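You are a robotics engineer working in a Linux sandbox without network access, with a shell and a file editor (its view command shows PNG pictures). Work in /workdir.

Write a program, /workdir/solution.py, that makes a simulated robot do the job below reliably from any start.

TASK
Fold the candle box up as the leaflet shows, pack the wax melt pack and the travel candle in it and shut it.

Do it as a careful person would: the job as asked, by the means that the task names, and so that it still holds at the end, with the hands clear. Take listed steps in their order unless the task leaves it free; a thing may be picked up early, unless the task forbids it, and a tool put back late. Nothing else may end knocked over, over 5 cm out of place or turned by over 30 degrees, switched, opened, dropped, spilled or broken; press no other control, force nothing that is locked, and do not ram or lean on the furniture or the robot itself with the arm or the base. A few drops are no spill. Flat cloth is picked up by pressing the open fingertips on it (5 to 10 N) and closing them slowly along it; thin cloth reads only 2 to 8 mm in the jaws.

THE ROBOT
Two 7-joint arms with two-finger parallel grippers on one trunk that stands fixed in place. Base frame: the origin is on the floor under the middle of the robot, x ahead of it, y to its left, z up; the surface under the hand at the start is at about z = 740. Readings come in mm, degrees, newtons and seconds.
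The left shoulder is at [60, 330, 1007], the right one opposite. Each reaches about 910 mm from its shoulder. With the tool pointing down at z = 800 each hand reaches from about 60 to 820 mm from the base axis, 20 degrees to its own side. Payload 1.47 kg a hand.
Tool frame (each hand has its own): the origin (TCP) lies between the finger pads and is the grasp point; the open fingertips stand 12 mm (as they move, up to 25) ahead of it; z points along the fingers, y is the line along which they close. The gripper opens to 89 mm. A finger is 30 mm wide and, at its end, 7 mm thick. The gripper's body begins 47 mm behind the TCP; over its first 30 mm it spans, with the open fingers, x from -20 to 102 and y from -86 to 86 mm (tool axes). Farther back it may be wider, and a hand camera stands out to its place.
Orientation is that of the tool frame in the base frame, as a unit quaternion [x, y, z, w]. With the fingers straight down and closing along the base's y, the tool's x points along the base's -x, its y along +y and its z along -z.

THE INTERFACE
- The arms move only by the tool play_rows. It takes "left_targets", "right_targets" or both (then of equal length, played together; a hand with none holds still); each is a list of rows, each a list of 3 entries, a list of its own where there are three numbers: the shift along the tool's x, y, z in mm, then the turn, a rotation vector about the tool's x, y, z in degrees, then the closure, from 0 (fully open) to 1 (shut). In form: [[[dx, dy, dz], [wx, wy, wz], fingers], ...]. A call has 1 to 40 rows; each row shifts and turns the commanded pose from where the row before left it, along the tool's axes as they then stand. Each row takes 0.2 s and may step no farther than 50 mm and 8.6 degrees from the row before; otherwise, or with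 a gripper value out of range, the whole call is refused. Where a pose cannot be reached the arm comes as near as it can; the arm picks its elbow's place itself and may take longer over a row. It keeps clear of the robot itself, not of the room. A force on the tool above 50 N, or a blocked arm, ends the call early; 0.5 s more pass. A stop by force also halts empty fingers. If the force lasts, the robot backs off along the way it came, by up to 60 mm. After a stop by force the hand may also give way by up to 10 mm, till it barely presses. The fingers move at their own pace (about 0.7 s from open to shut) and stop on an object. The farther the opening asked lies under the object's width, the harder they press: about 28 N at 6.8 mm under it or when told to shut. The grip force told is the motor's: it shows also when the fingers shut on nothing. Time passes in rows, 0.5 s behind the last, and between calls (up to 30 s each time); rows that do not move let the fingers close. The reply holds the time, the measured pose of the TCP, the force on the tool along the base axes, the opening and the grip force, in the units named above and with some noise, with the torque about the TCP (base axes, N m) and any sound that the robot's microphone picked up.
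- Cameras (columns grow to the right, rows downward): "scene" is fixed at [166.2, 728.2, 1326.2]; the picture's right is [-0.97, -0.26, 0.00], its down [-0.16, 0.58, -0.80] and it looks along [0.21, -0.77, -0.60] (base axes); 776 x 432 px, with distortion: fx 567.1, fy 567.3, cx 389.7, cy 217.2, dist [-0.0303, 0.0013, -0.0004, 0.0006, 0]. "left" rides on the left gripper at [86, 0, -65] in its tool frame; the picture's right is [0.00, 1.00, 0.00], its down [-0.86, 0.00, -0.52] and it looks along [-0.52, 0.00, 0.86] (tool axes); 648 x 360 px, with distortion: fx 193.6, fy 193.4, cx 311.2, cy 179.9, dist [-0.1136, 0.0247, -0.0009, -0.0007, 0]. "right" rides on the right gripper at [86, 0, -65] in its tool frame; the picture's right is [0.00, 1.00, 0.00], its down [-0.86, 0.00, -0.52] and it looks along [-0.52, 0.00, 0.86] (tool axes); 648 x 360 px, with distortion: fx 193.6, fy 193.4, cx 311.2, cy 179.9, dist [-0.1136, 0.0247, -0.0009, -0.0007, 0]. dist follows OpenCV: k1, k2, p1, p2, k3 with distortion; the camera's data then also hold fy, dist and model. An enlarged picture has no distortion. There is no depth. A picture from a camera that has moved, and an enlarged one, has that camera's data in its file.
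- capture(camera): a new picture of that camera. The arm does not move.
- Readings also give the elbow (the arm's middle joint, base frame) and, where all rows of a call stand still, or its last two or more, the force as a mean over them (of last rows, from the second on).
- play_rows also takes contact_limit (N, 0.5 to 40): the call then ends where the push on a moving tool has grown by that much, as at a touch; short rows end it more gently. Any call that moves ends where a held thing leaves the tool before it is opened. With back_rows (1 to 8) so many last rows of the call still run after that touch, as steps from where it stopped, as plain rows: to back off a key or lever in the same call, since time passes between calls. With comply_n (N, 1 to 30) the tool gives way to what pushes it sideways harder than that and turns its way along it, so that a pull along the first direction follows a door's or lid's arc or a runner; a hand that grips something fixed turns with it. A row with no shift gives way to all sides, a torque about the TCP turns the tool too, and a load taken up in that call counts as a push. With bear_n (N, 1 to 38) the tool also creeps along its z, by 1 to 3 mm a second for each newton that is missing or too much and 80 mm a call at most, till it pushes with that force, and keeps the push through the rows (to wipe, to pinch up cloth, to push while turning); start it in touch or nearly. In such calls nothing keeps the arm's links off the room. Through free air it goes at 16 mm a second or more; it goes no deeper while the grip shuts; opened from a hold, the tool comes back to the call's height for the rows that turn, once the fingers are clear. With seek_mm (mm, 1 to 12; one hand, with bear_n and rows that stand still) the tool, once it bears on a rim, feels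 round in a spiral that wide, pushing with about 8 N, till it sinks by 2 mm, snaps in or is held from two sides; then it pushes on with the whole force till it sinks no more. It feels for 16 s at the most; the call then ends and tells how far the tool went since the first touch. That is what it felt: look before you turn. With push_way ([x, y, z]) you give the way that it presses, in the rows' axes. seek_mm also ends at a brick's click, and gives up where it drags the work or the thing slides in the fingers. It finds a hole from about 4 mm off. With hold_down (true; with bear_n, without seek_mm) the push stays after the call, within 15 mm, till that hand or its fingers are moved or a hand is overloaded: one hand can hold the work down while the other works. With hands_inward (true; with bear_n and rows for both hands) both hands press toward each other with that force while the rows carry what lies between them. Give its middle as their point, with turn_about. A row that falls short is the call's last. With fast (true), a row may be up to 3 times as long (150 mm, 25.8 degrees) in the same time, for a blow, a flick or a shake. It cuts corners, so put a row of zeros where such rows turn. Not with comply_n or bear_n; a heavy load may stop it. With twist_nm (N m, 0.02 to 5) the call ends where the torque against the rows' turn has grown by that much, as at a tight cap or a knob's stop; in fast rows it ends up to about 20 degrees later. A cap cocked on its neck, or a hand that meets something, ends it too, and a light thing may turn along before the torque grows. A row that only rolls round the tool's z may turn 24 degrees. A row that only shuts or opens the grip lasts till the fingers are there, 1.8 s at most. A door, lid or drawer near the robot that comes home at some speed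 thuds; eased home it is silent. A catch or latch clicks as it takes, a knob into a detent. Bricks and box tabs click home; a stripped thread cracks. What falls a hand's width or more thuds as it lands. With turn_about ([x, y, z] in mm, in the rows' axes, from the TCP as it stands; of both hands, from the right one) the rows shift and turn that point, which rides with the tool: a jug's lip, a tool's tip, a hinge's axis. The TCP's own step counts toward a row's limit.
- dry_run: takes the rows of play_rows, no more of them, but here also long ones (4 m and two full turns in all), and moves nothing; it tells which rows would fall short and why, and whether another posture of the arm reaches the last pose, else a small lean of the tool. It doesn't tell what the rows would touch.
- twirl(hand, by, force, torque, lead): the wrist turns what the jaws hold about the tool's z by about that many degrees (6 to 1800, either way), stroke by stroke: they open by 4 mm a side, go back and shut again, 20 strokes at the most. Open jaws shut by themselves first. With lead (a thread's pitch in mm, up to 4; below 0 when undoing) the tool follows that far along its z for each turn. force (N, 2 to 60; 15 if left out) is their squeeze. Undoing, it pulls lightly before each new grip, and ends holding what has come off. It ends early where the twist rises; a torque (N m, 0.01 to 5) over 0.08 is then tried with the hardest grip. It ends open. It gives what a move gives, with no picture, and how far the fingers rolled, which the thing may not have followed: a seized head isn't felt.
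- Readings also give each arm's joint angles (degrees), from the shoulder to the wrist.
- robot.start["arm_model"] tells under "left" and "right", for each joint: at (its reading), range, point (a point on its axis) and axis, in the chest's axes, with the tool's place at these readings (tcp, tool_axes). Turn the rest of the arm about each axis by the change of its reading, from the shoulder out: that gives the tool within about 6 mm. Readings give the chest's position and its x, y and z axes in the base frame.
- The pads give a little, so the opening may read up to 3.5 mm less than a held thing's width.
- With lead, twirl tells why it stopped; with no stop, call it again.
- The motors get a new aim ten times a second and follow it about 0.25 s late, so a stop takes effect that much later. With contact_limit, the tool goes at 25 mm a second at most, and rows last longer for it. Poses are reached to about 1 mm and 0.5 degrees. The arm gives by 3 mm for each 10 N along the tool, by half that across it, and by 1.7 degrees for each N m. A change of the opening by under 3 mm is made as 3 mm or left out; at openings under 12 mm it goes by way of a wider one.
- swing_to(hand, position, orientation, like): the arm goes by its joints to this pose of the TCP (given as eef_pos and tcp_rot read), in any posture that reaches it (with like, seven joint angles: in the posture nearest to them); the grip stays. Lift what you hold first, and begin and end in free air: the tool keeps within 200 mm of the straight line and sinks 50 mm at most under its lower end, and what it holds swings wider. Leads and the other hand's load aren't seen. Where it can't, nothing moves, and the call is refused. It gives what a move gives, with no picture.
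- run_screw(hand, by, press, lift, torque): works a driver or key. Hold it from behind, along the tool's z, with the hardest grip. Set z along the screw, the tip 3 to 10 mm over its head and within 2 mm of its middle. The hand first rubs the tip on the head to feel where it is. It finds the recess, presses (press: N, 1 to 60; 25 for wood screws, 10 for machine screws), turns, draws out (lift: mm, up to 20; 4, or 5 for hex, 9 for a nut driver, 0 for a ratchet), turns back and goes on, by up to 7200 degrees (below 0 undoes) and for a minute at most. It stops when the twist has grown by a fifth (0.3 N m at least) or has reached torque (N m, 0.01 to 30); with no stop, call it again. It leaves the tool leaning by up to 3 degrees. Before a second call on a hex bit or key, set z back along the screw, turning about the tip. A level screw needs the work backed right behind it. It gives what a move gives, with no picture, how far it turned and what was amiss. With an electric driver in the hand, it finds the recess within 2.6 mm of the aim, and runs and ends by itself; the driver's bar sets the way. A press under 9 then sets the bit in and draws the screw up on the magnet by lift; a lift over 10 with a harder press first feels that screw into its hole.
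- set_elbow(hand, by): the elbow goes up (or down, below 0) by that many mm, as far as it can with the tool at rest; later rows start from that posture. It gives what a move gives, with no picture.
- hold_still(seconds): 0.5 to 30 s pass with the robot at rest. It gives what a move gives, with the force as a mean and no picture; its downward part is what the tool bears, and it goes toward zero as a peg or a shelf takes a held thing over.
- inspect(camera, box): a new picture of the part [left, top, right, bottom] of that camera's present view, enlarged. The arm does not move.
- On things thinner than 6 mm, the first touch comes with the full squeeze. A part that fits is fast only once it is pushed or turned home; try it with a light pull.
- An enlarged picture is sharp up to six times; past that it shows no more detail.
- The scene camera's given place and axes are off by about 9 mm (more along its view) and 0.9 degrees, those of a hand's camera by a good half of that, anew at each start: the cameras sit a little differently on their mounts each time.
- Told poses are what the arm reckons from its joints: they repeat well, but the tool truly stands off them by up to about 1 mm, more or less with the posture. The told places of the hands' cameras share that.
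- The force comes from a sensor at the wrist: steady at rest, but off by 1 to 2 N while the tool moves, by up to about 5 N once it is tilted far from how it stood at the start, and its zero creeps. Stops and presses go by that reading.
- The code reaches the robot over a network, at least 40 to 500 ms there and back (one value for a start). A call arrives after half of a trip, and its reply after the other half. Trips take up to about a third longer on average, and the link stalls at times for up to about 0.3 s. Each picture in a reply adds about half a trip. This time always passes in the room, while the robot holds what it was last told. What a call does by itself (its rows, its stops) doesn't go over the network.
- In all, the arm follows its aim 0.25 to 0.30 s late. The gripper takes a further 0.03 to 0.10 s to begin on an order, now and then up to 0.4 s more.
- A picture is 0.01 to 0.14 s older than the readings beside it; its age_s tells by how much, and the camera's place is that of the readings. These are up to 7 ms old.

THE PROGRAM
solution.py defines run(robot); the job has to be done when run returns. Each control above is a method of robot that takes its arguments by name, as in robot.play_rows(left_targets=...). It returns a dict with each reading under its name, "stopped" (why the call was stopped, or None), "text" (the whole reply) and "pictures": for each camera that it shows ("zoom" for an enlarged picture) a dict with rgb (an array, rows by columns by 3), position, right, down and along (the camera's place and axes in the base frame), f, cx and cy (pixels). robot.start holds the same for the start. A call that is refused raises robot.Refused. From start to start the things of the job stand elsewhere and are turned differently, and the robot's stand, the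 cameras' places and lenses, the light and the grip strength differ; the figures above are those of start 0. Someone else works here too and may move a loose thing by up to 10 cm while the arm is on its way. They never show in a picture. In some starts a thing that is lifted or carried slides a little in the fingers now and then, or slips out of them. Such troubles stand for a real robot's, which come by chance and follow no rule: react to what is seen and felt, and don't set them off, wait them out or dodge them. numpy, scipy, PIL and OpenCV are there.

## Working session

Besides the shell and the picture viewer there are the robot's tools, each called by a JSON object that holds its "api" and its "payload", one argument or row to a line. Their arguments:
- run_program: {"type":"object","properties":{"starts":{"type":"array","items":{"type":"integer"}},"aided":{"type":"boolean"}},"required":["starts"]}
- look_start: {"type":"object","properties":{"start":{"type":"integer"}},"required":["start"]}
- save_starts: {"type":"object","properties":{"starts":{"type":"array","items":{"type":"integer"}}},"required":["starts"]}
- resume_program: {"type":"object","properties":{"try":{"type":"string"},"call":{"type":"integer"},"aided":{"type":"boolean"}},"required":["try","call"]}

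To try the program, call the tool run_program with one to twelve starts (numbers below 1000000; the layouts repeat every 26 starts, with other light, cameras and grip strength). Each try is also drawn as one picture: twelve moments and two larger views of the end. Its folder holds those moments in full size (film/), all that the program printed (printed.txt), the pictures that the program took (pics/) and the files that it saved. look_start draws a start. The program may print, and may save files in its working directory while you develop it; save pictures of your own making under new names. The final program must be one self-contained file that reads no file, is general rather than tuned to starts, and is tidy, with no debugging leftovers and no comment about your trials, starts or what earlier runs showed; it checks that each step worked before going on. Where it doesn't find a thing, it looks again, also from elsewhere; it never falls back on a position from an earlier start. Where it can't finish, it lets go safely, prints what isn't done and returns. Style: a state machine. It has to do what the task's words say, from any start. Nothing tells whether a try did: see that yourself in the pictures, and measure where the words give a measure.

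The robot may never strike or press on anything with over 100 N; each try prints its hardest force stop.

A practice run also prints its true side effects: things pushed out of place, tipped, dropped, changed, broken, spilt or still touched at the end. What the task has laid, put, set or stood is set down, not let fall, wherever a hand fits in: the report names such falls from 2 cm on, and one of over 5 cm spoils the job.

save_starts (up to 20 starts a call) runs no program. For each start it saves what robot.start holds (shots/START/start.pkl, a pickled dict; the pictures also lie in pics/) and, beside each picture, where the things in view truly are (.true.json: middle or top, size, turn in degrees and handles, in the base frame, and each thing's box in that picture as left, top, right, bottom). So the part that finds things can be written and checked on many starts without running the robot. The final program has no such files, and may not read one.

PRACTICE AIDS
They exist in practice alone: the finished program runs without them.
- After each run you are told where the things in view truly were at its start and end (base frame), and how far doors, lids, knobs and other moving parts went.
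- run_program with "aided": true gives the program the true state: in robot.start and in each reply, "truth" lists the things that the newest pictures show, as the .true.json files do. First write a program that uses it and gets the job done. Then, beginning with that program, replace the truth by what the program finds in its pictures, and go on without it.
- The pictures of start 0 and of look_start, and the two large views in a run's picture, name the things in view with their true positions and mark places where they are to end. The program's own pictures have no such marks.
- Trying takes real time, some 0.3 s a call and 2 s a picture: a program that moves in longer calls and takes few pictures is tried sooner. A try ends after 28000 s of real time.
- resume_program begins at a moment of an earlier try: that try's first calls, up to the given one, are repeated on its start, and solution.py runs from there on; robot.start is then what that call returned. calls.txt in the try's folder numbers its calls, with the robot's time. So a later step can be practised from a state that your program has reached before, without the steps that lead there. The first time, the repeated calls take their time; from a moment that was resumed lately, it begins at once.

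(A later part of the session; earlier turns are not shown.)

{"api": "resume_program", "payload": {
  "try": "077_start221",
  "call": 193,
  "aided": true
}}

```text
start 221: the program ran to its end; ended at 455 s after 51 calls; force stops 0; side effects: none; picture: runs/088_start221/film.png
truly, at the start (base frame, mm): candle box middle [384.0, 93.0, 741.0], turned 174.0 degrees; wax melt pack middle [532.0, -108.0, 752.0], turned 26.0 degrees; candle box inside top [384.0, 91.0, 743.0], turned 174.0 degrees; travel candle middle [547.0, 204.0, 754.0], turned -73.0 degrees; candle box left lid wing middle [445.0, -79.0, 741.0], turned to 0.0 degrees (shut 90.0, open 0.0); candle box left back ear middle [463.0, 1.0, 741.0], turned to 0.0 degrees (shut 90.0, open 0.0); candle box lid middle [367.0, -68.0, 741.0], turned to -0.0 degrees (shut 90.0, open 0.0); candle box lid flap middle [360.0, -142.0, 741.0], turned to 0.0 degrees (shut 90.0, open 0.0); candle box back wall middle [375.0, 10.0, 741.0], turned to -0.0 degrees (shut 90.0, open 0.0); candle box left side middle [472.0, 84.0, 741.0], turned to -0.0 degrees (shut 90.0, open 0.0); candle box right lid wing middle [289.0, -63.0, 741.0], turned to 0.0 degrees (shut 90.0, open 0.0); box leaflet middle [698.0, 30.0, 873.0], turned -90.0 degrees; towel middle [369.0, -261.0, 759.0], its own corners [[276.0, -264.0, 741.0], [359.0, -305.0, 741.0], [493.0, -282.0, 741.0], [440.0, -256.0, 772.0]], 20% lying open; candle box right back ear middle [288.0, 20.0, 741.0], turned to 0.0 degrees (shut 90.0, open 0.0); yellow t-shirt middle [340.0, 436.0, 768.0], its own corners (two of the hem, then the upper outer ends) [[277.0, 454.0, 742.0], [306.0, 367.0, 742.0], [336.0, 340.0, 741.0], [296.0, 518.0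, 741.0]], the middle of its top edge [440.0, 415.0, 742.0], 20% lying open; candle box inner wall middle [398.0, 221.0, 741.0], turned to 0.0 degrees (shut 90.0, open 0.0)
truly, at the end (base frame, mm): candle box middle [370.0, 140.0, 742.0], turned -175.0 degrees; wax melt pack middle [532.0, -108.0, 752.0], turned 26.0 degrees; candle box inside top [370.0, 138.0, 743.0], turned -175.0 degrees; travel candle middle [547.0, 204.0, 754.0], turned -73.0 degrees; candle box wall top middle [364.0, 200.0, 781.0], turned to 74.7 degrees (shut 90.0, open 0.0); candle box right front ear middle [319.0, 196.0, 762.0], turned to 89.5 degrees (shut 90.0, open 0.0); candle box inner wall middle [365.0, 197.0, 763.0], turned to 103.9 degrees (shut 90.0, open 0.0); candle box right side middle [301.0, 133.0, 761.0], turned to 88.0 degrees (shut 90.0, open 0.0); candle box front wall middle [364.0, 204.0, 761.0], turned to 89.5 degrees (shut 90.0, open 0.0); candle box left side middle [439.0, 146.0, 761.0], turned to 88.0 degrees (shut 90.0, open 0.0); candle box right back ear middle [329.0, 72.0, 762.0], turned to 82.0 degrees (shut 90.0, open 0.0); candle box left back ear middle [423.0, 80.0, 762.0], turned to 81.3 degrees (shut 90.0, open 0.0); candle box back wall middle [378.0, 56.0, 742.0], turned to -0.0 degrees (shut 90.0, open 0.0); candle box right lid wing middle [307.0, -32.0, 742.0], turned to 1.3 degrees (shut 90.0, open 0.0); candle box lid middle [385.0, -22.0, 741.0], turned to 0.0 degrees (shut 90.0, open 0.0); yellow t-shirt middle [340.0, 436.0, 768.0], its own corners (two of the hem, then the upper outer ends) [[277.0, 454.0, 742.0], [306.0, 367.0, 742.0], [336.0, 340.0, 741.0], [296.0, 518.0, 741.0]], the middle of its top edge [440.0, 415.0, 742.0],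 21% lying open
truly, parts that move: candle box left lid wing turns from 90 (shut) to 0 (open) degrees: 0 at the start, 0 to 1.5 on the way, 1.4 at the end; candle box left back ear turns from 90 (shut) to 0 (open) degrees: 0 at the start, -0.9 to 141.4 on the way, 81.3 at the end; candle box lid turns from 90 (shut) to 0 (open) degrees: -0 at the start, -0 to 10.4 on the way, 0 at the end; candle box lid flap turns from 90 (shut) to 0 (open) degrees: 0 at the start, 0 to 0 on the way, 0 at the end; candle box back wall turns from 90 (shut) to 0 (open) degrees: -0 at the start, -0.3 to 9.6 on the way, -0 at the end; candle box left side turns from 90 (shut) to 0 (open) degrees: -0 at the start, -0 to 126.8 on the way, 88 at the end; candle box right lid wing turns from 90 (shut) to 0 (open) degrees: 0 at the start, 0 to 2.7 on the way, 1.3 at the end; candle box right back ear turns from 90 (shut) to 0 (open) degrees: 0 at the start, 0 to 143.3 on the way, 82 at the end
: 90.0, far front ear: 92.1} F [-30 -51.7 29.4] K [68.9 13.9 8.6] tilt 0
#9 t426 F F[-2.2 -3.1 -21.1]@[-35 -53 15] w18.3 K[0.7 -1.7 0 ]@[66 15 9] w3.3 WT=46 IW=113 LS=84 box[-3 3 1 -1 0] 
 * (5, 0, 14) {front: 89.3, top: 52.1, inner: 113.0, near: 89.5, far: 85.2, near front ear: 89.5, far front ear: 89.4} F [-31.1 -56.2 15.3] K [68.9 14.3 8.7] tilt 0
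#10 t428 F F[-0.2 0.4 -9.8]@[-35 -59 8] w9.6 w2.7 IW=119 WT=60 LS=87 box[-2 2 1 -1 0] 
#11 t429 wait F[-0.4 0.1 -8.9]@[-35 -59 8] w9.6 w3.3 box[-2 2 1 0 0] 
 * pinched w9.6 {front: 90.6, top: 60.8, inner: 118.6, near: 89.7, far: 87.1, near front ear: 89.9, far front ear: 90.0} F [-31.4 -61 7.6] K [68.9 13.5 8.7] tilt 0
#12 t432 K F[-0.3 0.3 -10 ]@[-35 -59 7] w9.3 box[-3 2 1 0 0] 
 * let go {front: 90.6, top: 61.0, inner: 118.4, near: 89.6, far: 87.2, near front ear: 89.9, far front ear: 89.9} F [-31.3 -61.1 7.5] K [69.6 12.3 83.4] tilt 0
#13 t435 K F[-0 -0.1 -9.6]@[-31 -61 7] w9.3 rq[-43 -24 112 134 37 11 87] 
#14 t437 K F[-0.1 -0.2 -8.9]@[-31 -61 7] w9.3 rq[-63 -31 133 126 43 7 84] 
#15 t438 K F[1.1 -1.1 -5.3]@[-31 -61 7] w9.3 rq[-66 -32 137 126 45 5 82] 
#16 t440 Kbear F[-0.8 0.8 -8.8]@[-31 -61 7] w9.3 K[-2.1 -2.1 -5.8]@[46 -63 46] rq[-70 -33 141 125 47 3 80] 
#17 t442 Kbear F[1.9 0.9 -6.5]@[-31 -62 7] w9.3 K[-6.2 -6 -21.1]@[46 -65 45] rq[-70 -33 142 125 48 2 80] IW=115 WT=64 box[0 -1 2 0 1] 
 * pressed False {front: 90.3, top: 64.8, inner: 115.0, near: 89.5, far: 87.5, near front ear: 89.7, far front ear: 89.7} F [-31 -61 6.7] K [46.3 -63.5 44.9] tilt 1
#18 t446 Kbear F[3.3 2.1 -4.4]@[-32 -63 6] w9.6 K[-8.4 -8.7 -31.2]@[45 -66 44] rq[-71 -33 143 125 48 1 79] IW=111 WT=69 box[0 -2 2 0 1] 
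 * pressed False {front: 90.0, top: 69.9, inner: 110.3, near: 89.5, far: 87.8, near front ear: 89.5, far front ear: 89.5} F [-31.2 -60.9 6.4] K [46.1 -63.4 44.4] tilt 1
#19 t449 Kbear F[5 3.1 -2.1]@[-33 -64 6] w9.6 K[-9.6 -9.3 -37.3]@[45 -67 43] rq[-72 -33 144 125 49 0 79] IW=104 WT=76 box[-1 -3 1 -1 0] 
 * pressed False {front: 89.6, top: 77.5, inner: 103.0, near: 89.5, far: 88.2, near front ear: 89.5, far front ear: 89.5} F [-30.8 -61.1 5.6] K [46.6 -63.3 43.5] tilt 0
#20 t451 K F[0.7 -0.5 -3.4]@[-31 -62 5] w9.3 rq[-69 -33 140 125 47 4 80] IW=102 WT=79 LS=88 
#21 t453 F IW=104 WT=75 RS=88 box[1 -2 1 0 0] 
#22 t454 FK rq[-59 -30 128 126 42 10 84] box[1 -2 1 0 0] 
 * end {front: 89.5, top: 74.7, inner: 103.9, near: 88.0, far: 88.0, near front ear: 89.5, far front ear: 89.5} F [-30.6 -61.4 103.8] K [44.9 -61.1 86.9] tilt 0
```

```bash
cd /workdir; cut -c1-260 runs/088_start221/printed.txt | head -30
```

```text
{front: 52.1, top: 38.2, inner: 70.7, back: -0.0, lid: 0.0, flap: 0.0, near: 89.9, near front ear: 86.8, near back ear: 82.0, near wing: 1.4, far: 74.9, far front ear: 82.5, far back ear: 81.4, far wing: 0.0, rise: 0.0, pitch: 0.0, mirror: 1.0, x: 367.4, y: 13
 * start {front: 52.1, top: 38.2, inner: 70.7, near: 89.9, far: 74.9, near front ear: 86.8, far front ear: 82.5} F [20 -173.6 86.7] K [68.7 13.9 9.8] tilt 0
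#1 t407 K F[-0.1 2.5 0.4]@[20 -173 87] K[-4.8 -4 -16 ]@[68 13 9] w2.7 RS=90 RBE=82 RFE=87 IW=71 FW=52 WT=38 LBE=81 LS=75 LFE=82 
#2 t408 F F[0.1 3.2 0.5]@[-34 -81 66] K[-3.2 -2.5 -14.9]@[68 13 9] w2.7 
#3 t410 F F[0 3.4 0.4]@[-34 -63 42] K[-3.2 -2.3 -14.7]@[68 13 9] w2.7 
 * beside {front: 52.1, top: 38.2, inner: 70.7, near: 90.1, far: 74.9, near front ear: 86.9, far front ear: 82.5} F [-33.4 -61.6 41.6] K [68.4 13.7 9.2] tilt 0
#4 t413 F F[0.4 6.2 0.8]@[-35 -38 53] K[-1.5 -1.2 -12.3]@[67 13 9] w3.3 IW=62 WT=32 LFE=111 FW=89 RFE=90 box[-2 0 1 0 0] 
 * upright {front: 88.8, top: 32.0, inner: 62.0, near: 90.0, far: 76.0, near front ear: 89.5, far front ear: 110.7} F [-32.9 -38.2 53.4] K [68.6 13.6 9.1] tilt 0
#5 t416 F F[0.4 5.6 -0.4]@[-34 -52 42] K[-2.2 -4.5 -14.6]@[66 15 9] w3.3 LFE=88 FW=84 box[-2 3 0 -1 0] 
 * (29, 40, 34) {front: 83.8, top: 31.0, inner: 61.5, near: 89.7, far: 75.4, near front ear: 89.1, far front ear: 87.6} F [-30 -54.6 41.8] K [68.8 14 8.7] tilt 0
#6 t420 F F[-0.5 2.3 -2.7]@[-34 -47 38] w3.3 WT=23 IW=81 LFE=92 FW=90 LS=77 box[-2 3 1 -1 0] stopped in row 6 (left hand): the held thing left the tool; the commanded pose is now the measured one
#7 t421 F F[-0.2 1.8 -5.5]@[-34 -48 35] w3.3 IW=88 LFE=91 box[-2 3 1 -1 0] 
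 * (29, 10, 31) {front: 88.9, top: 25.4, inner: 87.5, near: 89.7, far: 78.1, near front ear: 89.5, far front ear: 90.7} F [-29.8 -50.9 34.7] K [68.8 14.1 8.6] tilt 0
#8 t423 F F[-5.1 0.9 -21.8]@[-34 -49 29] w27.6 w3.3 WT=26 IW=101 LS=80 box[-3 3 0 -1 0] 
 * (20, 0, 24) {front: 90.6, top: 28.3, inner: 101.5, near: 89.6, far: 80.9, near front ear: 90.0, far front ear: 92.1} F [-30 -51.7 29.4] K [68.9 13.9 8.6] tilt 0
#9 t426 F F[-2.2 -3.1 -21.1]@[-35 -53 15] w18.3 K[0.7 -1.7 0 ]@[66 15 9] w3.3 WT=46 IW=113 LS=84 box[-3 3 1 -1 0] 
 * (5, 0, 14) {front: 89.3, top: 52.1, inner: 113.0, near: 89.5, far: 85.2, near front ear: 89.5, far front ear: 89.4} F [-31.1 -56.2 15.3] K [68.9 14.3 8.7] tilt 0
#10 t428 F F[-0.2 0.4 -9.8]@[-35 -59 8] w9.6 w2.7 IW=119 WT=60 LS=87 box[-2 2 1 -1 0] 
#11 t429 wait F[-0.4 0.1 -8.9]@[-35 -59 8] w9.6 w3.3 box[-2 2 1 0 0] 
 * pinched w9.6 {front: 90.6, top: 60.8, inner: 118.6, near: 89.7, far: 87.1, near front ear: 89.9, far front ear: 90.0} F [-31.4 -61 7.6] K [68.9 13.5 8.7] tilt 0
#12 t432 K F[-0.3 0.3 -10 ]@[-35 -59 7] w9.3 box[-3 2 1 0 0] 
 * let go {front: 90.6, top: 61.0, inner: 118.4, near: 89.6, far: 87.2, near front ear: 89.9, far front ear: 89.9} F [-31.3 -61.1 7.5] K [69.6 12.3 83.4] tilt 0
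#13 t435 K F[-0 -0.1 -9.6]@[-31 -61 7] w9.3 rq[-43 -24 112 134 37 11 87] 
#14 t437 K F[-0.1 -0.2 -8.9]@[-31 -61 7] w9.3 rq[-63 -31 133 126 43 7 84] 
#15 t438 K F[1.1 -1.1 -5.3]@[-31 -61 7] w9.3 rq[-66 -32 137 126 45 5 82] 
#16 t440 Kbear F[-0.8 0.8 -8.8]@[-31 -61 7] w9.3 K[-2.1 -2.1 -5.8]@[46 -63 46] rq[-70 -33 141 125 47 3 80] 
#17 t442 Kbear F[1.9 0.9 -6.5]@[-31 -62 7] w9.3 K[-6.2 -6 -21.1]@[46 -65 45] rq[-70 -33 142 125 48 2 80] IW=115 WT=64 box[0 -1 2 0 1] 
 * pressed False {front: 90.3, top: 64.8, inner: 115.0, near: 89.5, far: 87.5, near front ear: 89.7, far front ear: 89.7} F [-31 -61 6.7] K [46.3 -63.5 44.9] tilt 1
#18 t446 Kbear F[3.3 2.1 -4.4]@[-32 -63 6] w9.6 K[-8.4 -8.7 -31.2]@[45 -66 44] rq[-71 -33 143 125 48 1 79] IW=111 WT=69 box[0 -2 2 0 1] 
 * pressed False {front: 90.0, top: 69.9, inner: 110.3, near: 89.5, far: 87.8, near front ear: 89.5, far front ear: 89.5} F [-31.2 -60.9 6.4] K [46.1 -63.4 44.4] tilt 1
```

View /workdir/runs/088_start221/film.png

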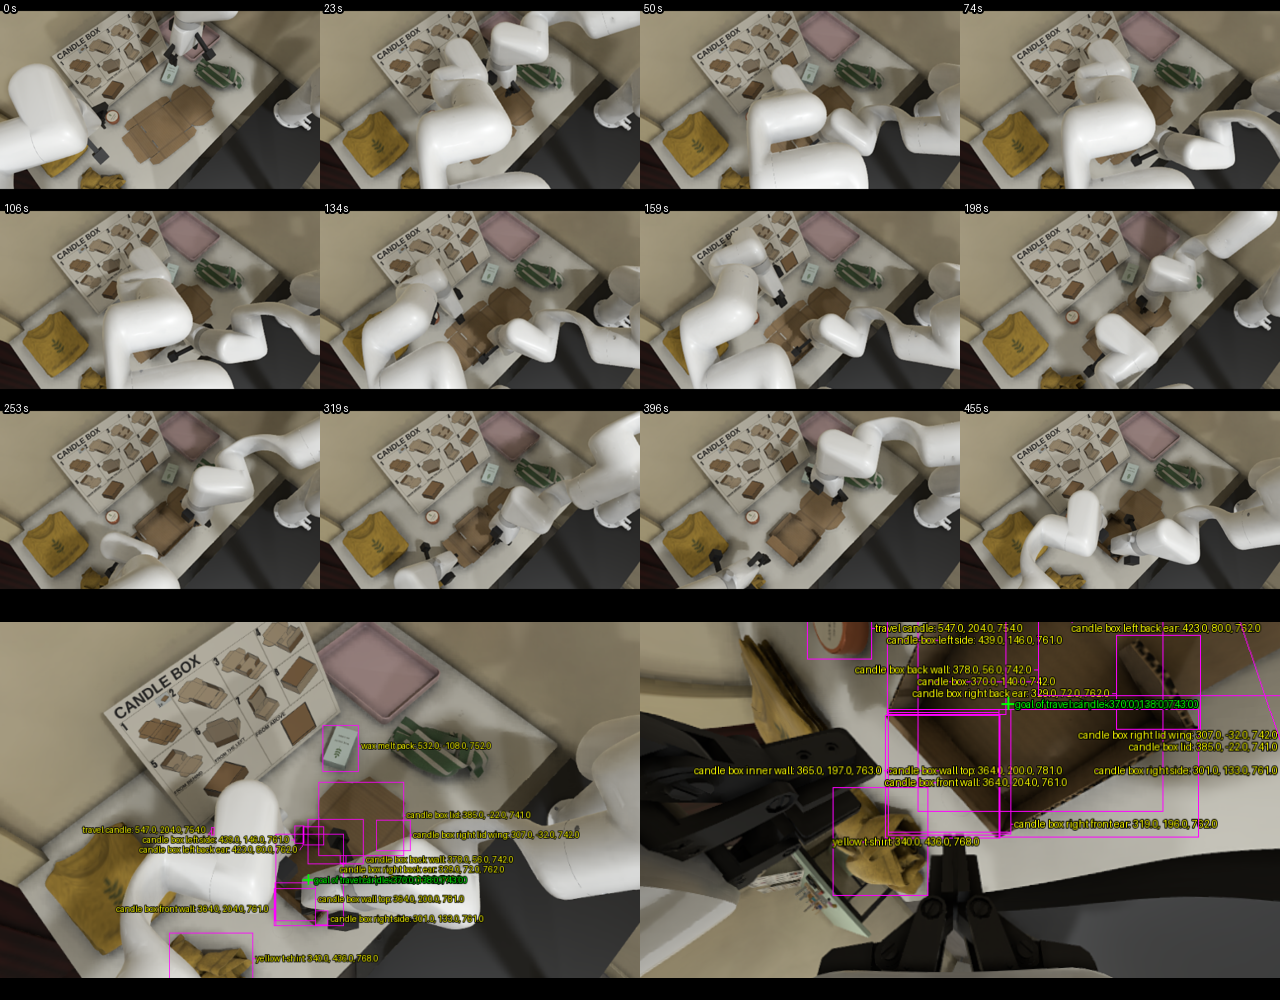

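```bash
cd /workdir; for r in 075_start196 075_start188 075_start191 081_start221 085_start*; do for d in runs/$r; do [ -f $d/log.txt ] && { echo "== $d"; grep -B2 -i "click" $d/log.txt | cut -c1-230 | head -8; }; done; done 2>/dev/null | head -70; grep -i -c click runs/088_start221/log.txt; tail -8 runs/088_start221/log.txt | cut -c1-250
```

```text
== runs/075_start196
#165 t347 L1437 Kbear F[0.8 -5.1 -30.1]@[-35 -43 2] K[-3 -2.9 -7.9]@[49 -63 46] rq[-75 -32 143 125 45 3 79] IW=117 box[-2 0 0 0 0] 
#166 t350 L1437 Kbear F[1.1 -4.3 -30.3]@[-35 -43 2] K[-6.3 -7.3 -19.3]@[49 -64 45] rq[-76 -32 144 125 46 2 79] IW=114 WT=66 box[-2 0 1 0 0] 
#167 t352 L1437 Kbear F[0.8 -2.1 -33.3]@[-35 -43 2] K[-8.8 -10.6 -30.9]@[48 -64 43] rq[-76 -32 145 125 46 1 78] IW=98 WT=82 LS=88 box[-2 -1 1 0 0] heard: click, click
== runs/075_start188
#161 t366 L1437 Kbear F[0.5 -4 -31.3]@[-35 -42 3] K[-2.9 -0.7 -8 ]@[50 -63 46] rq[-88 -10 143 156 3 -13 101] WT=63 
#162 t369 L1437 Kbear F[0.4 -3.5 -31.7]@[-35 -42 3] K[-7.1 -5.7 -21 ]@[49 -63 45] rq[-89 -11 144 156 3 -14 101] IW=113 WT=66 
#163 t371 L1437 Kbear F[0.8 -3.2 -31.5]@[-35 -42 3] K[-10.6 -8.9 -30.8]@[49 -63 43] IW=97 FW=89 WT=83 LS=88 heard: click, click
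== runs/075_start191
#164 t396 L1437 Kbear F[-1.3 -3.8 -31.3]@[-36 -43 2] K[-2.3 -1.6 -8.3]@[50 -63 45] WT=62 
#165 t399 L1437 Kbear F[-1.3 -3.2 -31.4]@[-36 -43 2] K[-6.3 -4.3 -20.3]@[50 -63 45] IW=113 WT=66 
#166 t402 L1437 Kbear F[-0.7 -3.2 -31.2]@[-36 -44 2] K[-10.2 -6.4 -31.8]@[50 -63 43] IW=97 FW=89 WT=83 LS=88 heard: click, click
== runs/081_start221
#5 t386 Kbear F[3 -3 -31.1]@[-36 -42 2] K[-6 -8.6 -21.4]@[50 -62 45] rq[-72 -30 143 130 36 0 90] IW=109 WT=70 
 * {'front': 89.7, 'top': 70.9, 'inner': 108.3, 'near': 87.8, 'far': 87.8, 'near front ear': 89.4, 'far front ear': 89.4} F [-35.7 -41.1 2.4] K [50 -61.4 44.5] tilt 0
#6 t389 Kbear F[1.9 -1.3 -32.3]@[-36 -42 2] K[-8.8 -11.3 -33.5]@[49 -63 43] rq[-73 -30 144 130 36 -1 90] IW=94 WT=86 heard: click, click
== runs/085_start0
#168 t363 L1493 Kbear F[-0.9 -2.3 -31.3]@[-36 -43 3] K[-0.6 -2.4 -8.5]@[50 -64 47] rq[-66 -28 138 133 16 0 112] 
#169 t365 L1493 Kbear F[-0.9 -1.7 -31.5]@[-36 -43 3] K[-3.1 -5.7 -18.3]@[50 -65 46] rq[-66 -28 138 133 16 0 112] IW=114 WT=66 
#170 t368 L1493 Kbear F[-0.6 -1 -31.5]@[-36 -44 3] K[-7 -11.3 -32.3]@[50 -65 44] rq[-67 -28 139 133 16 -1 112] IW=96 FW=89 WT=84 LS=88 heard: click, click
== runs/085_start1
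#162 t360 L1493 Kbear F[-0 -0.5 -32.7]@[-35 -45 2] K[-1.1 -3.1 -7.6]@[49 -64 46] rq[-77 -28 146 130 25 0 98] box[0 -2 0 0 0] 
#163 t362 L1493 Kbear F[0.2 0.4 -33 ]@[-35 -45 2] K[-4.6 -8 -19.4]@[49 -65 45] rq[-78 -28 146 130 25 -1 98] IW=114 WT=66 RS=88 box[0 -2 0 0 0] 
#164 t365 L1493 Kbear F[0.6 0.6 -32.6]@[-35 -45 2] K[-6.3 -11.3 -31.1]@[49 -65 43] rq[-78 -29 147 130 26 -2 97] IW=96 WT=85 LS=88 box[0 -2 1 0 0] heard: click, click
== runs/085_start10
#170 t380 L1493 Kbear F[-1.2 -3.3 -31.1]@[-35 -43 3] K[-2.7 -1.1 -7.1]@[50 -64 46] rq[-84 -26 150 131 22 -2 96] IW=118 WT=61 box[0 -2 0 0 0] 
#171 t383 L1493 Kbear F[-1 -2.7 -31.5]@[-35 -43 3] K[-6.6 -7.1 -19.8]@[50 -65 45] rq[-84 -27 151 131 22 -2 96] IW=115 WT=65 box[0 -2 1 0 0] 
#172 t386 L1493 Kbear F[-0.5 -2.3 -31.3]@[-35 -44 3] K[-11.4 -12.7 -32.9]@[50 -65 43] rq[-85 -27 152 131 23 -3 95] IW=98 WT=83 box[0 -2 1 0 0] heard: click, click
== runs/085_start11
#164 t337 L1493 Kbear F[0.2 -1.9 -31.5]@[-33 -45 2] K[-3.2 -2.5 -7.6]@[50 -64 45] rq[-85 -22 146 138 6 -4 110] RS=89 box[2 -2 0 0 0] 
#165 t340 L1493 Kbear F[0.3 -1.1 -31.6]@[-33 -45 2] K[-6.1 -7 -21 ]@[50 -65 45] rq[-85 -22 146 138 6 -5 110] IW=114 WT=66 box[2 -2 0 0 0] 
#166 t342 L1493 Kbear F[0.6 -0.7 -31.5]@[-33 -45 2] K[-9.1 -11.7 -31.3]@[50 -65 43] rq[-85 -23 147 138 7 -6 110] IW=96 WT=84 LS=88 box[2 -2 1 0 0] heard: click, click
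== runs/085_start13
#170 t367 L1493 Kbear F[0.2 -0.7 -32.9]@[-37 -43 2] K[-1.7 -3.4 -8 ]@[50 -63 45] rq[104 28 -35 131 20 -1 102] IW=118 WT=62 LS=87 
#171 t369 L1493 Kbear F[0.3 -0.3 -32.8]@[-37 -43 2] K[-5.8 -9 -20.8]@[49 -64 45] rq[104 28 -34 131 20 -1 102] IW=114 WT=66 
#172 t372 L1493 Kbear F[0.5 0.1 -32.5]@[-37 -43 2] K[-9.3 -13.8 -31.3]@[49 -64 43] rq[103 28 -34 131 21 -2 102] IW=96 WT=84 heard: click, click
== runs/085_start16
#168 t364 L1493 Kbear F[0.1 -3.9 -30.2]@[-35 -44 2] K[-3.9 -2.6 -7.5]@[51 -64 45] rq[64 22 -15 130 -49 -2 148] box[-1 -2 0 0 0] 
#169 t367 L1493 Kbear F[-0.1 -2.9 -30.5]@[-35 -44 2] K[-7.5 -6.8 -19.8]@[50 -65 44] rq[66 22 -17 130 -50 -3 150] IW=112 WT=67 box[-1 -2 0 0 0] 
#170 t370 L1493 Kbear F[0.4 -2.5 -30.3]@[-35 -44 2] K[-10.7 -11.2 -32.3]@[50 -65 42] rq[70 23 -21 130 -51 -4 151] IW=96 WT=84 LS=88 box[-2 -3 1 0 0] heard: click, click
== runs/085_start19
#165 t351 L1493 Kbear F[-1.6 -1.9 -32.6]@[-36 -43 2] K[-1.7 -4.2 -8.6]@[50 -64 45] rq[-71 -21 139 142 11 -5 109] 
#166 t354 L1493 Kbear F[-1.7 -1.3 -32.1]@[-36 -43 2] K[-5.2 -10.4 -21.7]@[50 -64 44] rq[-72 -22 140 142 12 -6 109] IW=113 WT=67 
#167 t356 L1493 Kbear F[-1.4 -0.8 -32.2]@[-36 -44 2] K[-6.9 -12.6 -31.9]@[49 -64 42] rq[-72 -22 141 142 12 -7 109] IW=96 WT=85 LS=88 box[1 -2 1 0 0] heard: click, click
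== runs/085_start20
#167 t360 L1493 Kbear F[0.2 -4 -32.6]@[-37 -42 3] K[-3.1 -1.7 -7 ]@[50 -63 45] IW=117 WT=62 
#168 t363 L1493 Kbear F[0.3 -3.6 -31.8]@[-37 -42 3] K[-5.6 -4.1 -19.2]@[50 -63 44] IW=114 WT=65 
#169 t366 L1493 Kbear F[0.9 -3.2 -31.6]@[-37 -42 3] K[-10.4 -7.3 -33.2]@[50 -63 42] IW=97 WT=83 heard: click, click
== runs/085_start6
#170 t392 L1493 Kbear F[0.2 -3.6 -31.7]@[-37 -42 3] K[-2.1 -0.9 -7.7]@[50 -64 45] rq[-86 -10 139 157 -1 -14 104] box[-2 -1 0 0 0] 
#171 t395 L1493 Kbear F[0.4 -3.3 -30.7]@[-37 -42 3] K[-6.3 -5.7 -19.3]@[50 -64 44] rq[-87 -10 140 157 -2 -14 104] IW=112 WT=67 box[-2 -1 0 0 0] 
#172 t398 L1493 Kbear F[1 -3.2 -30.6]@[-37 -43 3] K[-9.8 -10.1 -31.6]@[50 -64 43] IW=96 WT=84 LS=88 box[-2 -1 1 0 0] heard: click, click
== runs/085_start7
#169 t335 L1493 Kbear F[0.7 -1.3 -32.1]@[-34 -43 3] K[-1.4 -3 -7.7]@[50 -63 46] rq[96 25 -32 131 -16 0 133] 
#170 t338 L1493 Kbear F[0.7 -0.3 -32.8]@[-34 -43 3] K[-5.1 -9 -19.9]@[50 -63 45] rq[96 25 -33 131 -16 -1 133] IW=114 WT=66 
#171 t340 L1493 Kbear F[0.8 -0.5 -32.5]@[-34 -43 3] K[-8.4 -12.9 -31.8]@[50 -64 43] rq[97 26 -33 131 -16 -2 133] IW=96 WT=84 heard: click, click
== runs/085_start8
#166 t413 L1493 Kbear F[-1 -2.9 -31.2]@[-34 -43 2] K[-2.6 -4.3 -9.2]@[50 -64 45] rq[-86 -10 140 156 -1 -13 104] 
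#167 t416 L1493 Kbear F[-0.7 -2.5 -30.7]@[-35 -43 2] K[-5.5 -6.2 -18.4]@[49 -64 44] rq[-88 -10 141 156 -2 -14 104] IW=111 WT=68 RS=88 
#168 t419 L1493 Kbear F[-0.1 -2.4 -30.5]@[-35 -43 2] K[-9.8 -11.3 -32.7]@[49 -64 42] IW=96 WT=84 heard: click, click
== runs/085_start9
#165 t400 L1493 Kbear F[2.1 -4.8 -31 ]@[-37 -43 2] K[-2 -0.6 -8 ]@[50 -63 46] box[-2 -1 0 -1 0] 
#166 t402 L1493 Kbear F[2.3 -4.4 -30.7]@[-37 -43 2] K[-6.2 -2.9 -19.9]@[50 -64 45] IW=113 WT=66 box[-2 -1 1 -1 0] 
#167 t405 L1493 Kbear F[2.5 -4.2 -30.4]@[-37 -43 2] K[-10.2 -5.2 -32.5]@[50 -63 43] IW=98 WT=82 box[-2 -1 1 -1 0] heard: click, click
0
#18 t446 Kbear F[3.3 2.1 -4.4]@[-32 -63 6] w9.6 K[-8.4 -8.7 -31.2]@[45 -66 44] rq[-71 -33 143 125 48 1 79] IW=111 WT=69 box[0 -2 2 0 1] 
 * pressed False {'front': 90.0, 'top': 69.9, 'inner': 110.3, 'near': 89.5, 'far': 87.8, 'near front ear': 89.5, 'far front ear': 89.5} F [-31.2 -60.9 6.4] K [46.1 -63.4 44.4] tilt 1
#19 t449 Kbear F[5 3.1 -2.1]@[-33 -64 6] w9.6 K[-9.6 -9.3 -37.3]@[45 -67 43] rq[-72 -33 144 125 49 0 79] IW=104 WT=76 box[-1 -3 1 -1 0] 
 * pressed False {'front': 89.6, 'top': 77.5, 'inner': 103.0, 'near': 89.5, 'far': 88.2, 'near front ear': 89.5, 'far front ear': 89.5} F [-30.8 -61.1 5.6] K [46.6 -63.3 43.5] tilt 0
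#20 t451 K F[0.7 -0.5 -3.4]@[-31 -62 5] w9.3 rq[-69 -33 140 125 47 4 80] IW=102 WT=79 LS=88 
#21 t453 F IW=104 WT=75 RS=88 box[1 -2 1 0 0] 
#22 t454 FK rq[-59 -30 128 126 42 10 84] box[1 -2 1 0 0] 
 * end {'front': 89.5, 'top': 74.7, 'inner': 103.9, 'near': 88.0, 'far': 88.0, 'near front ear': 89.5, 'far front ear': 89.5} F [-30.6 -61.4 103.8] K [44.9 -61.1 86.9] tilt 0
```

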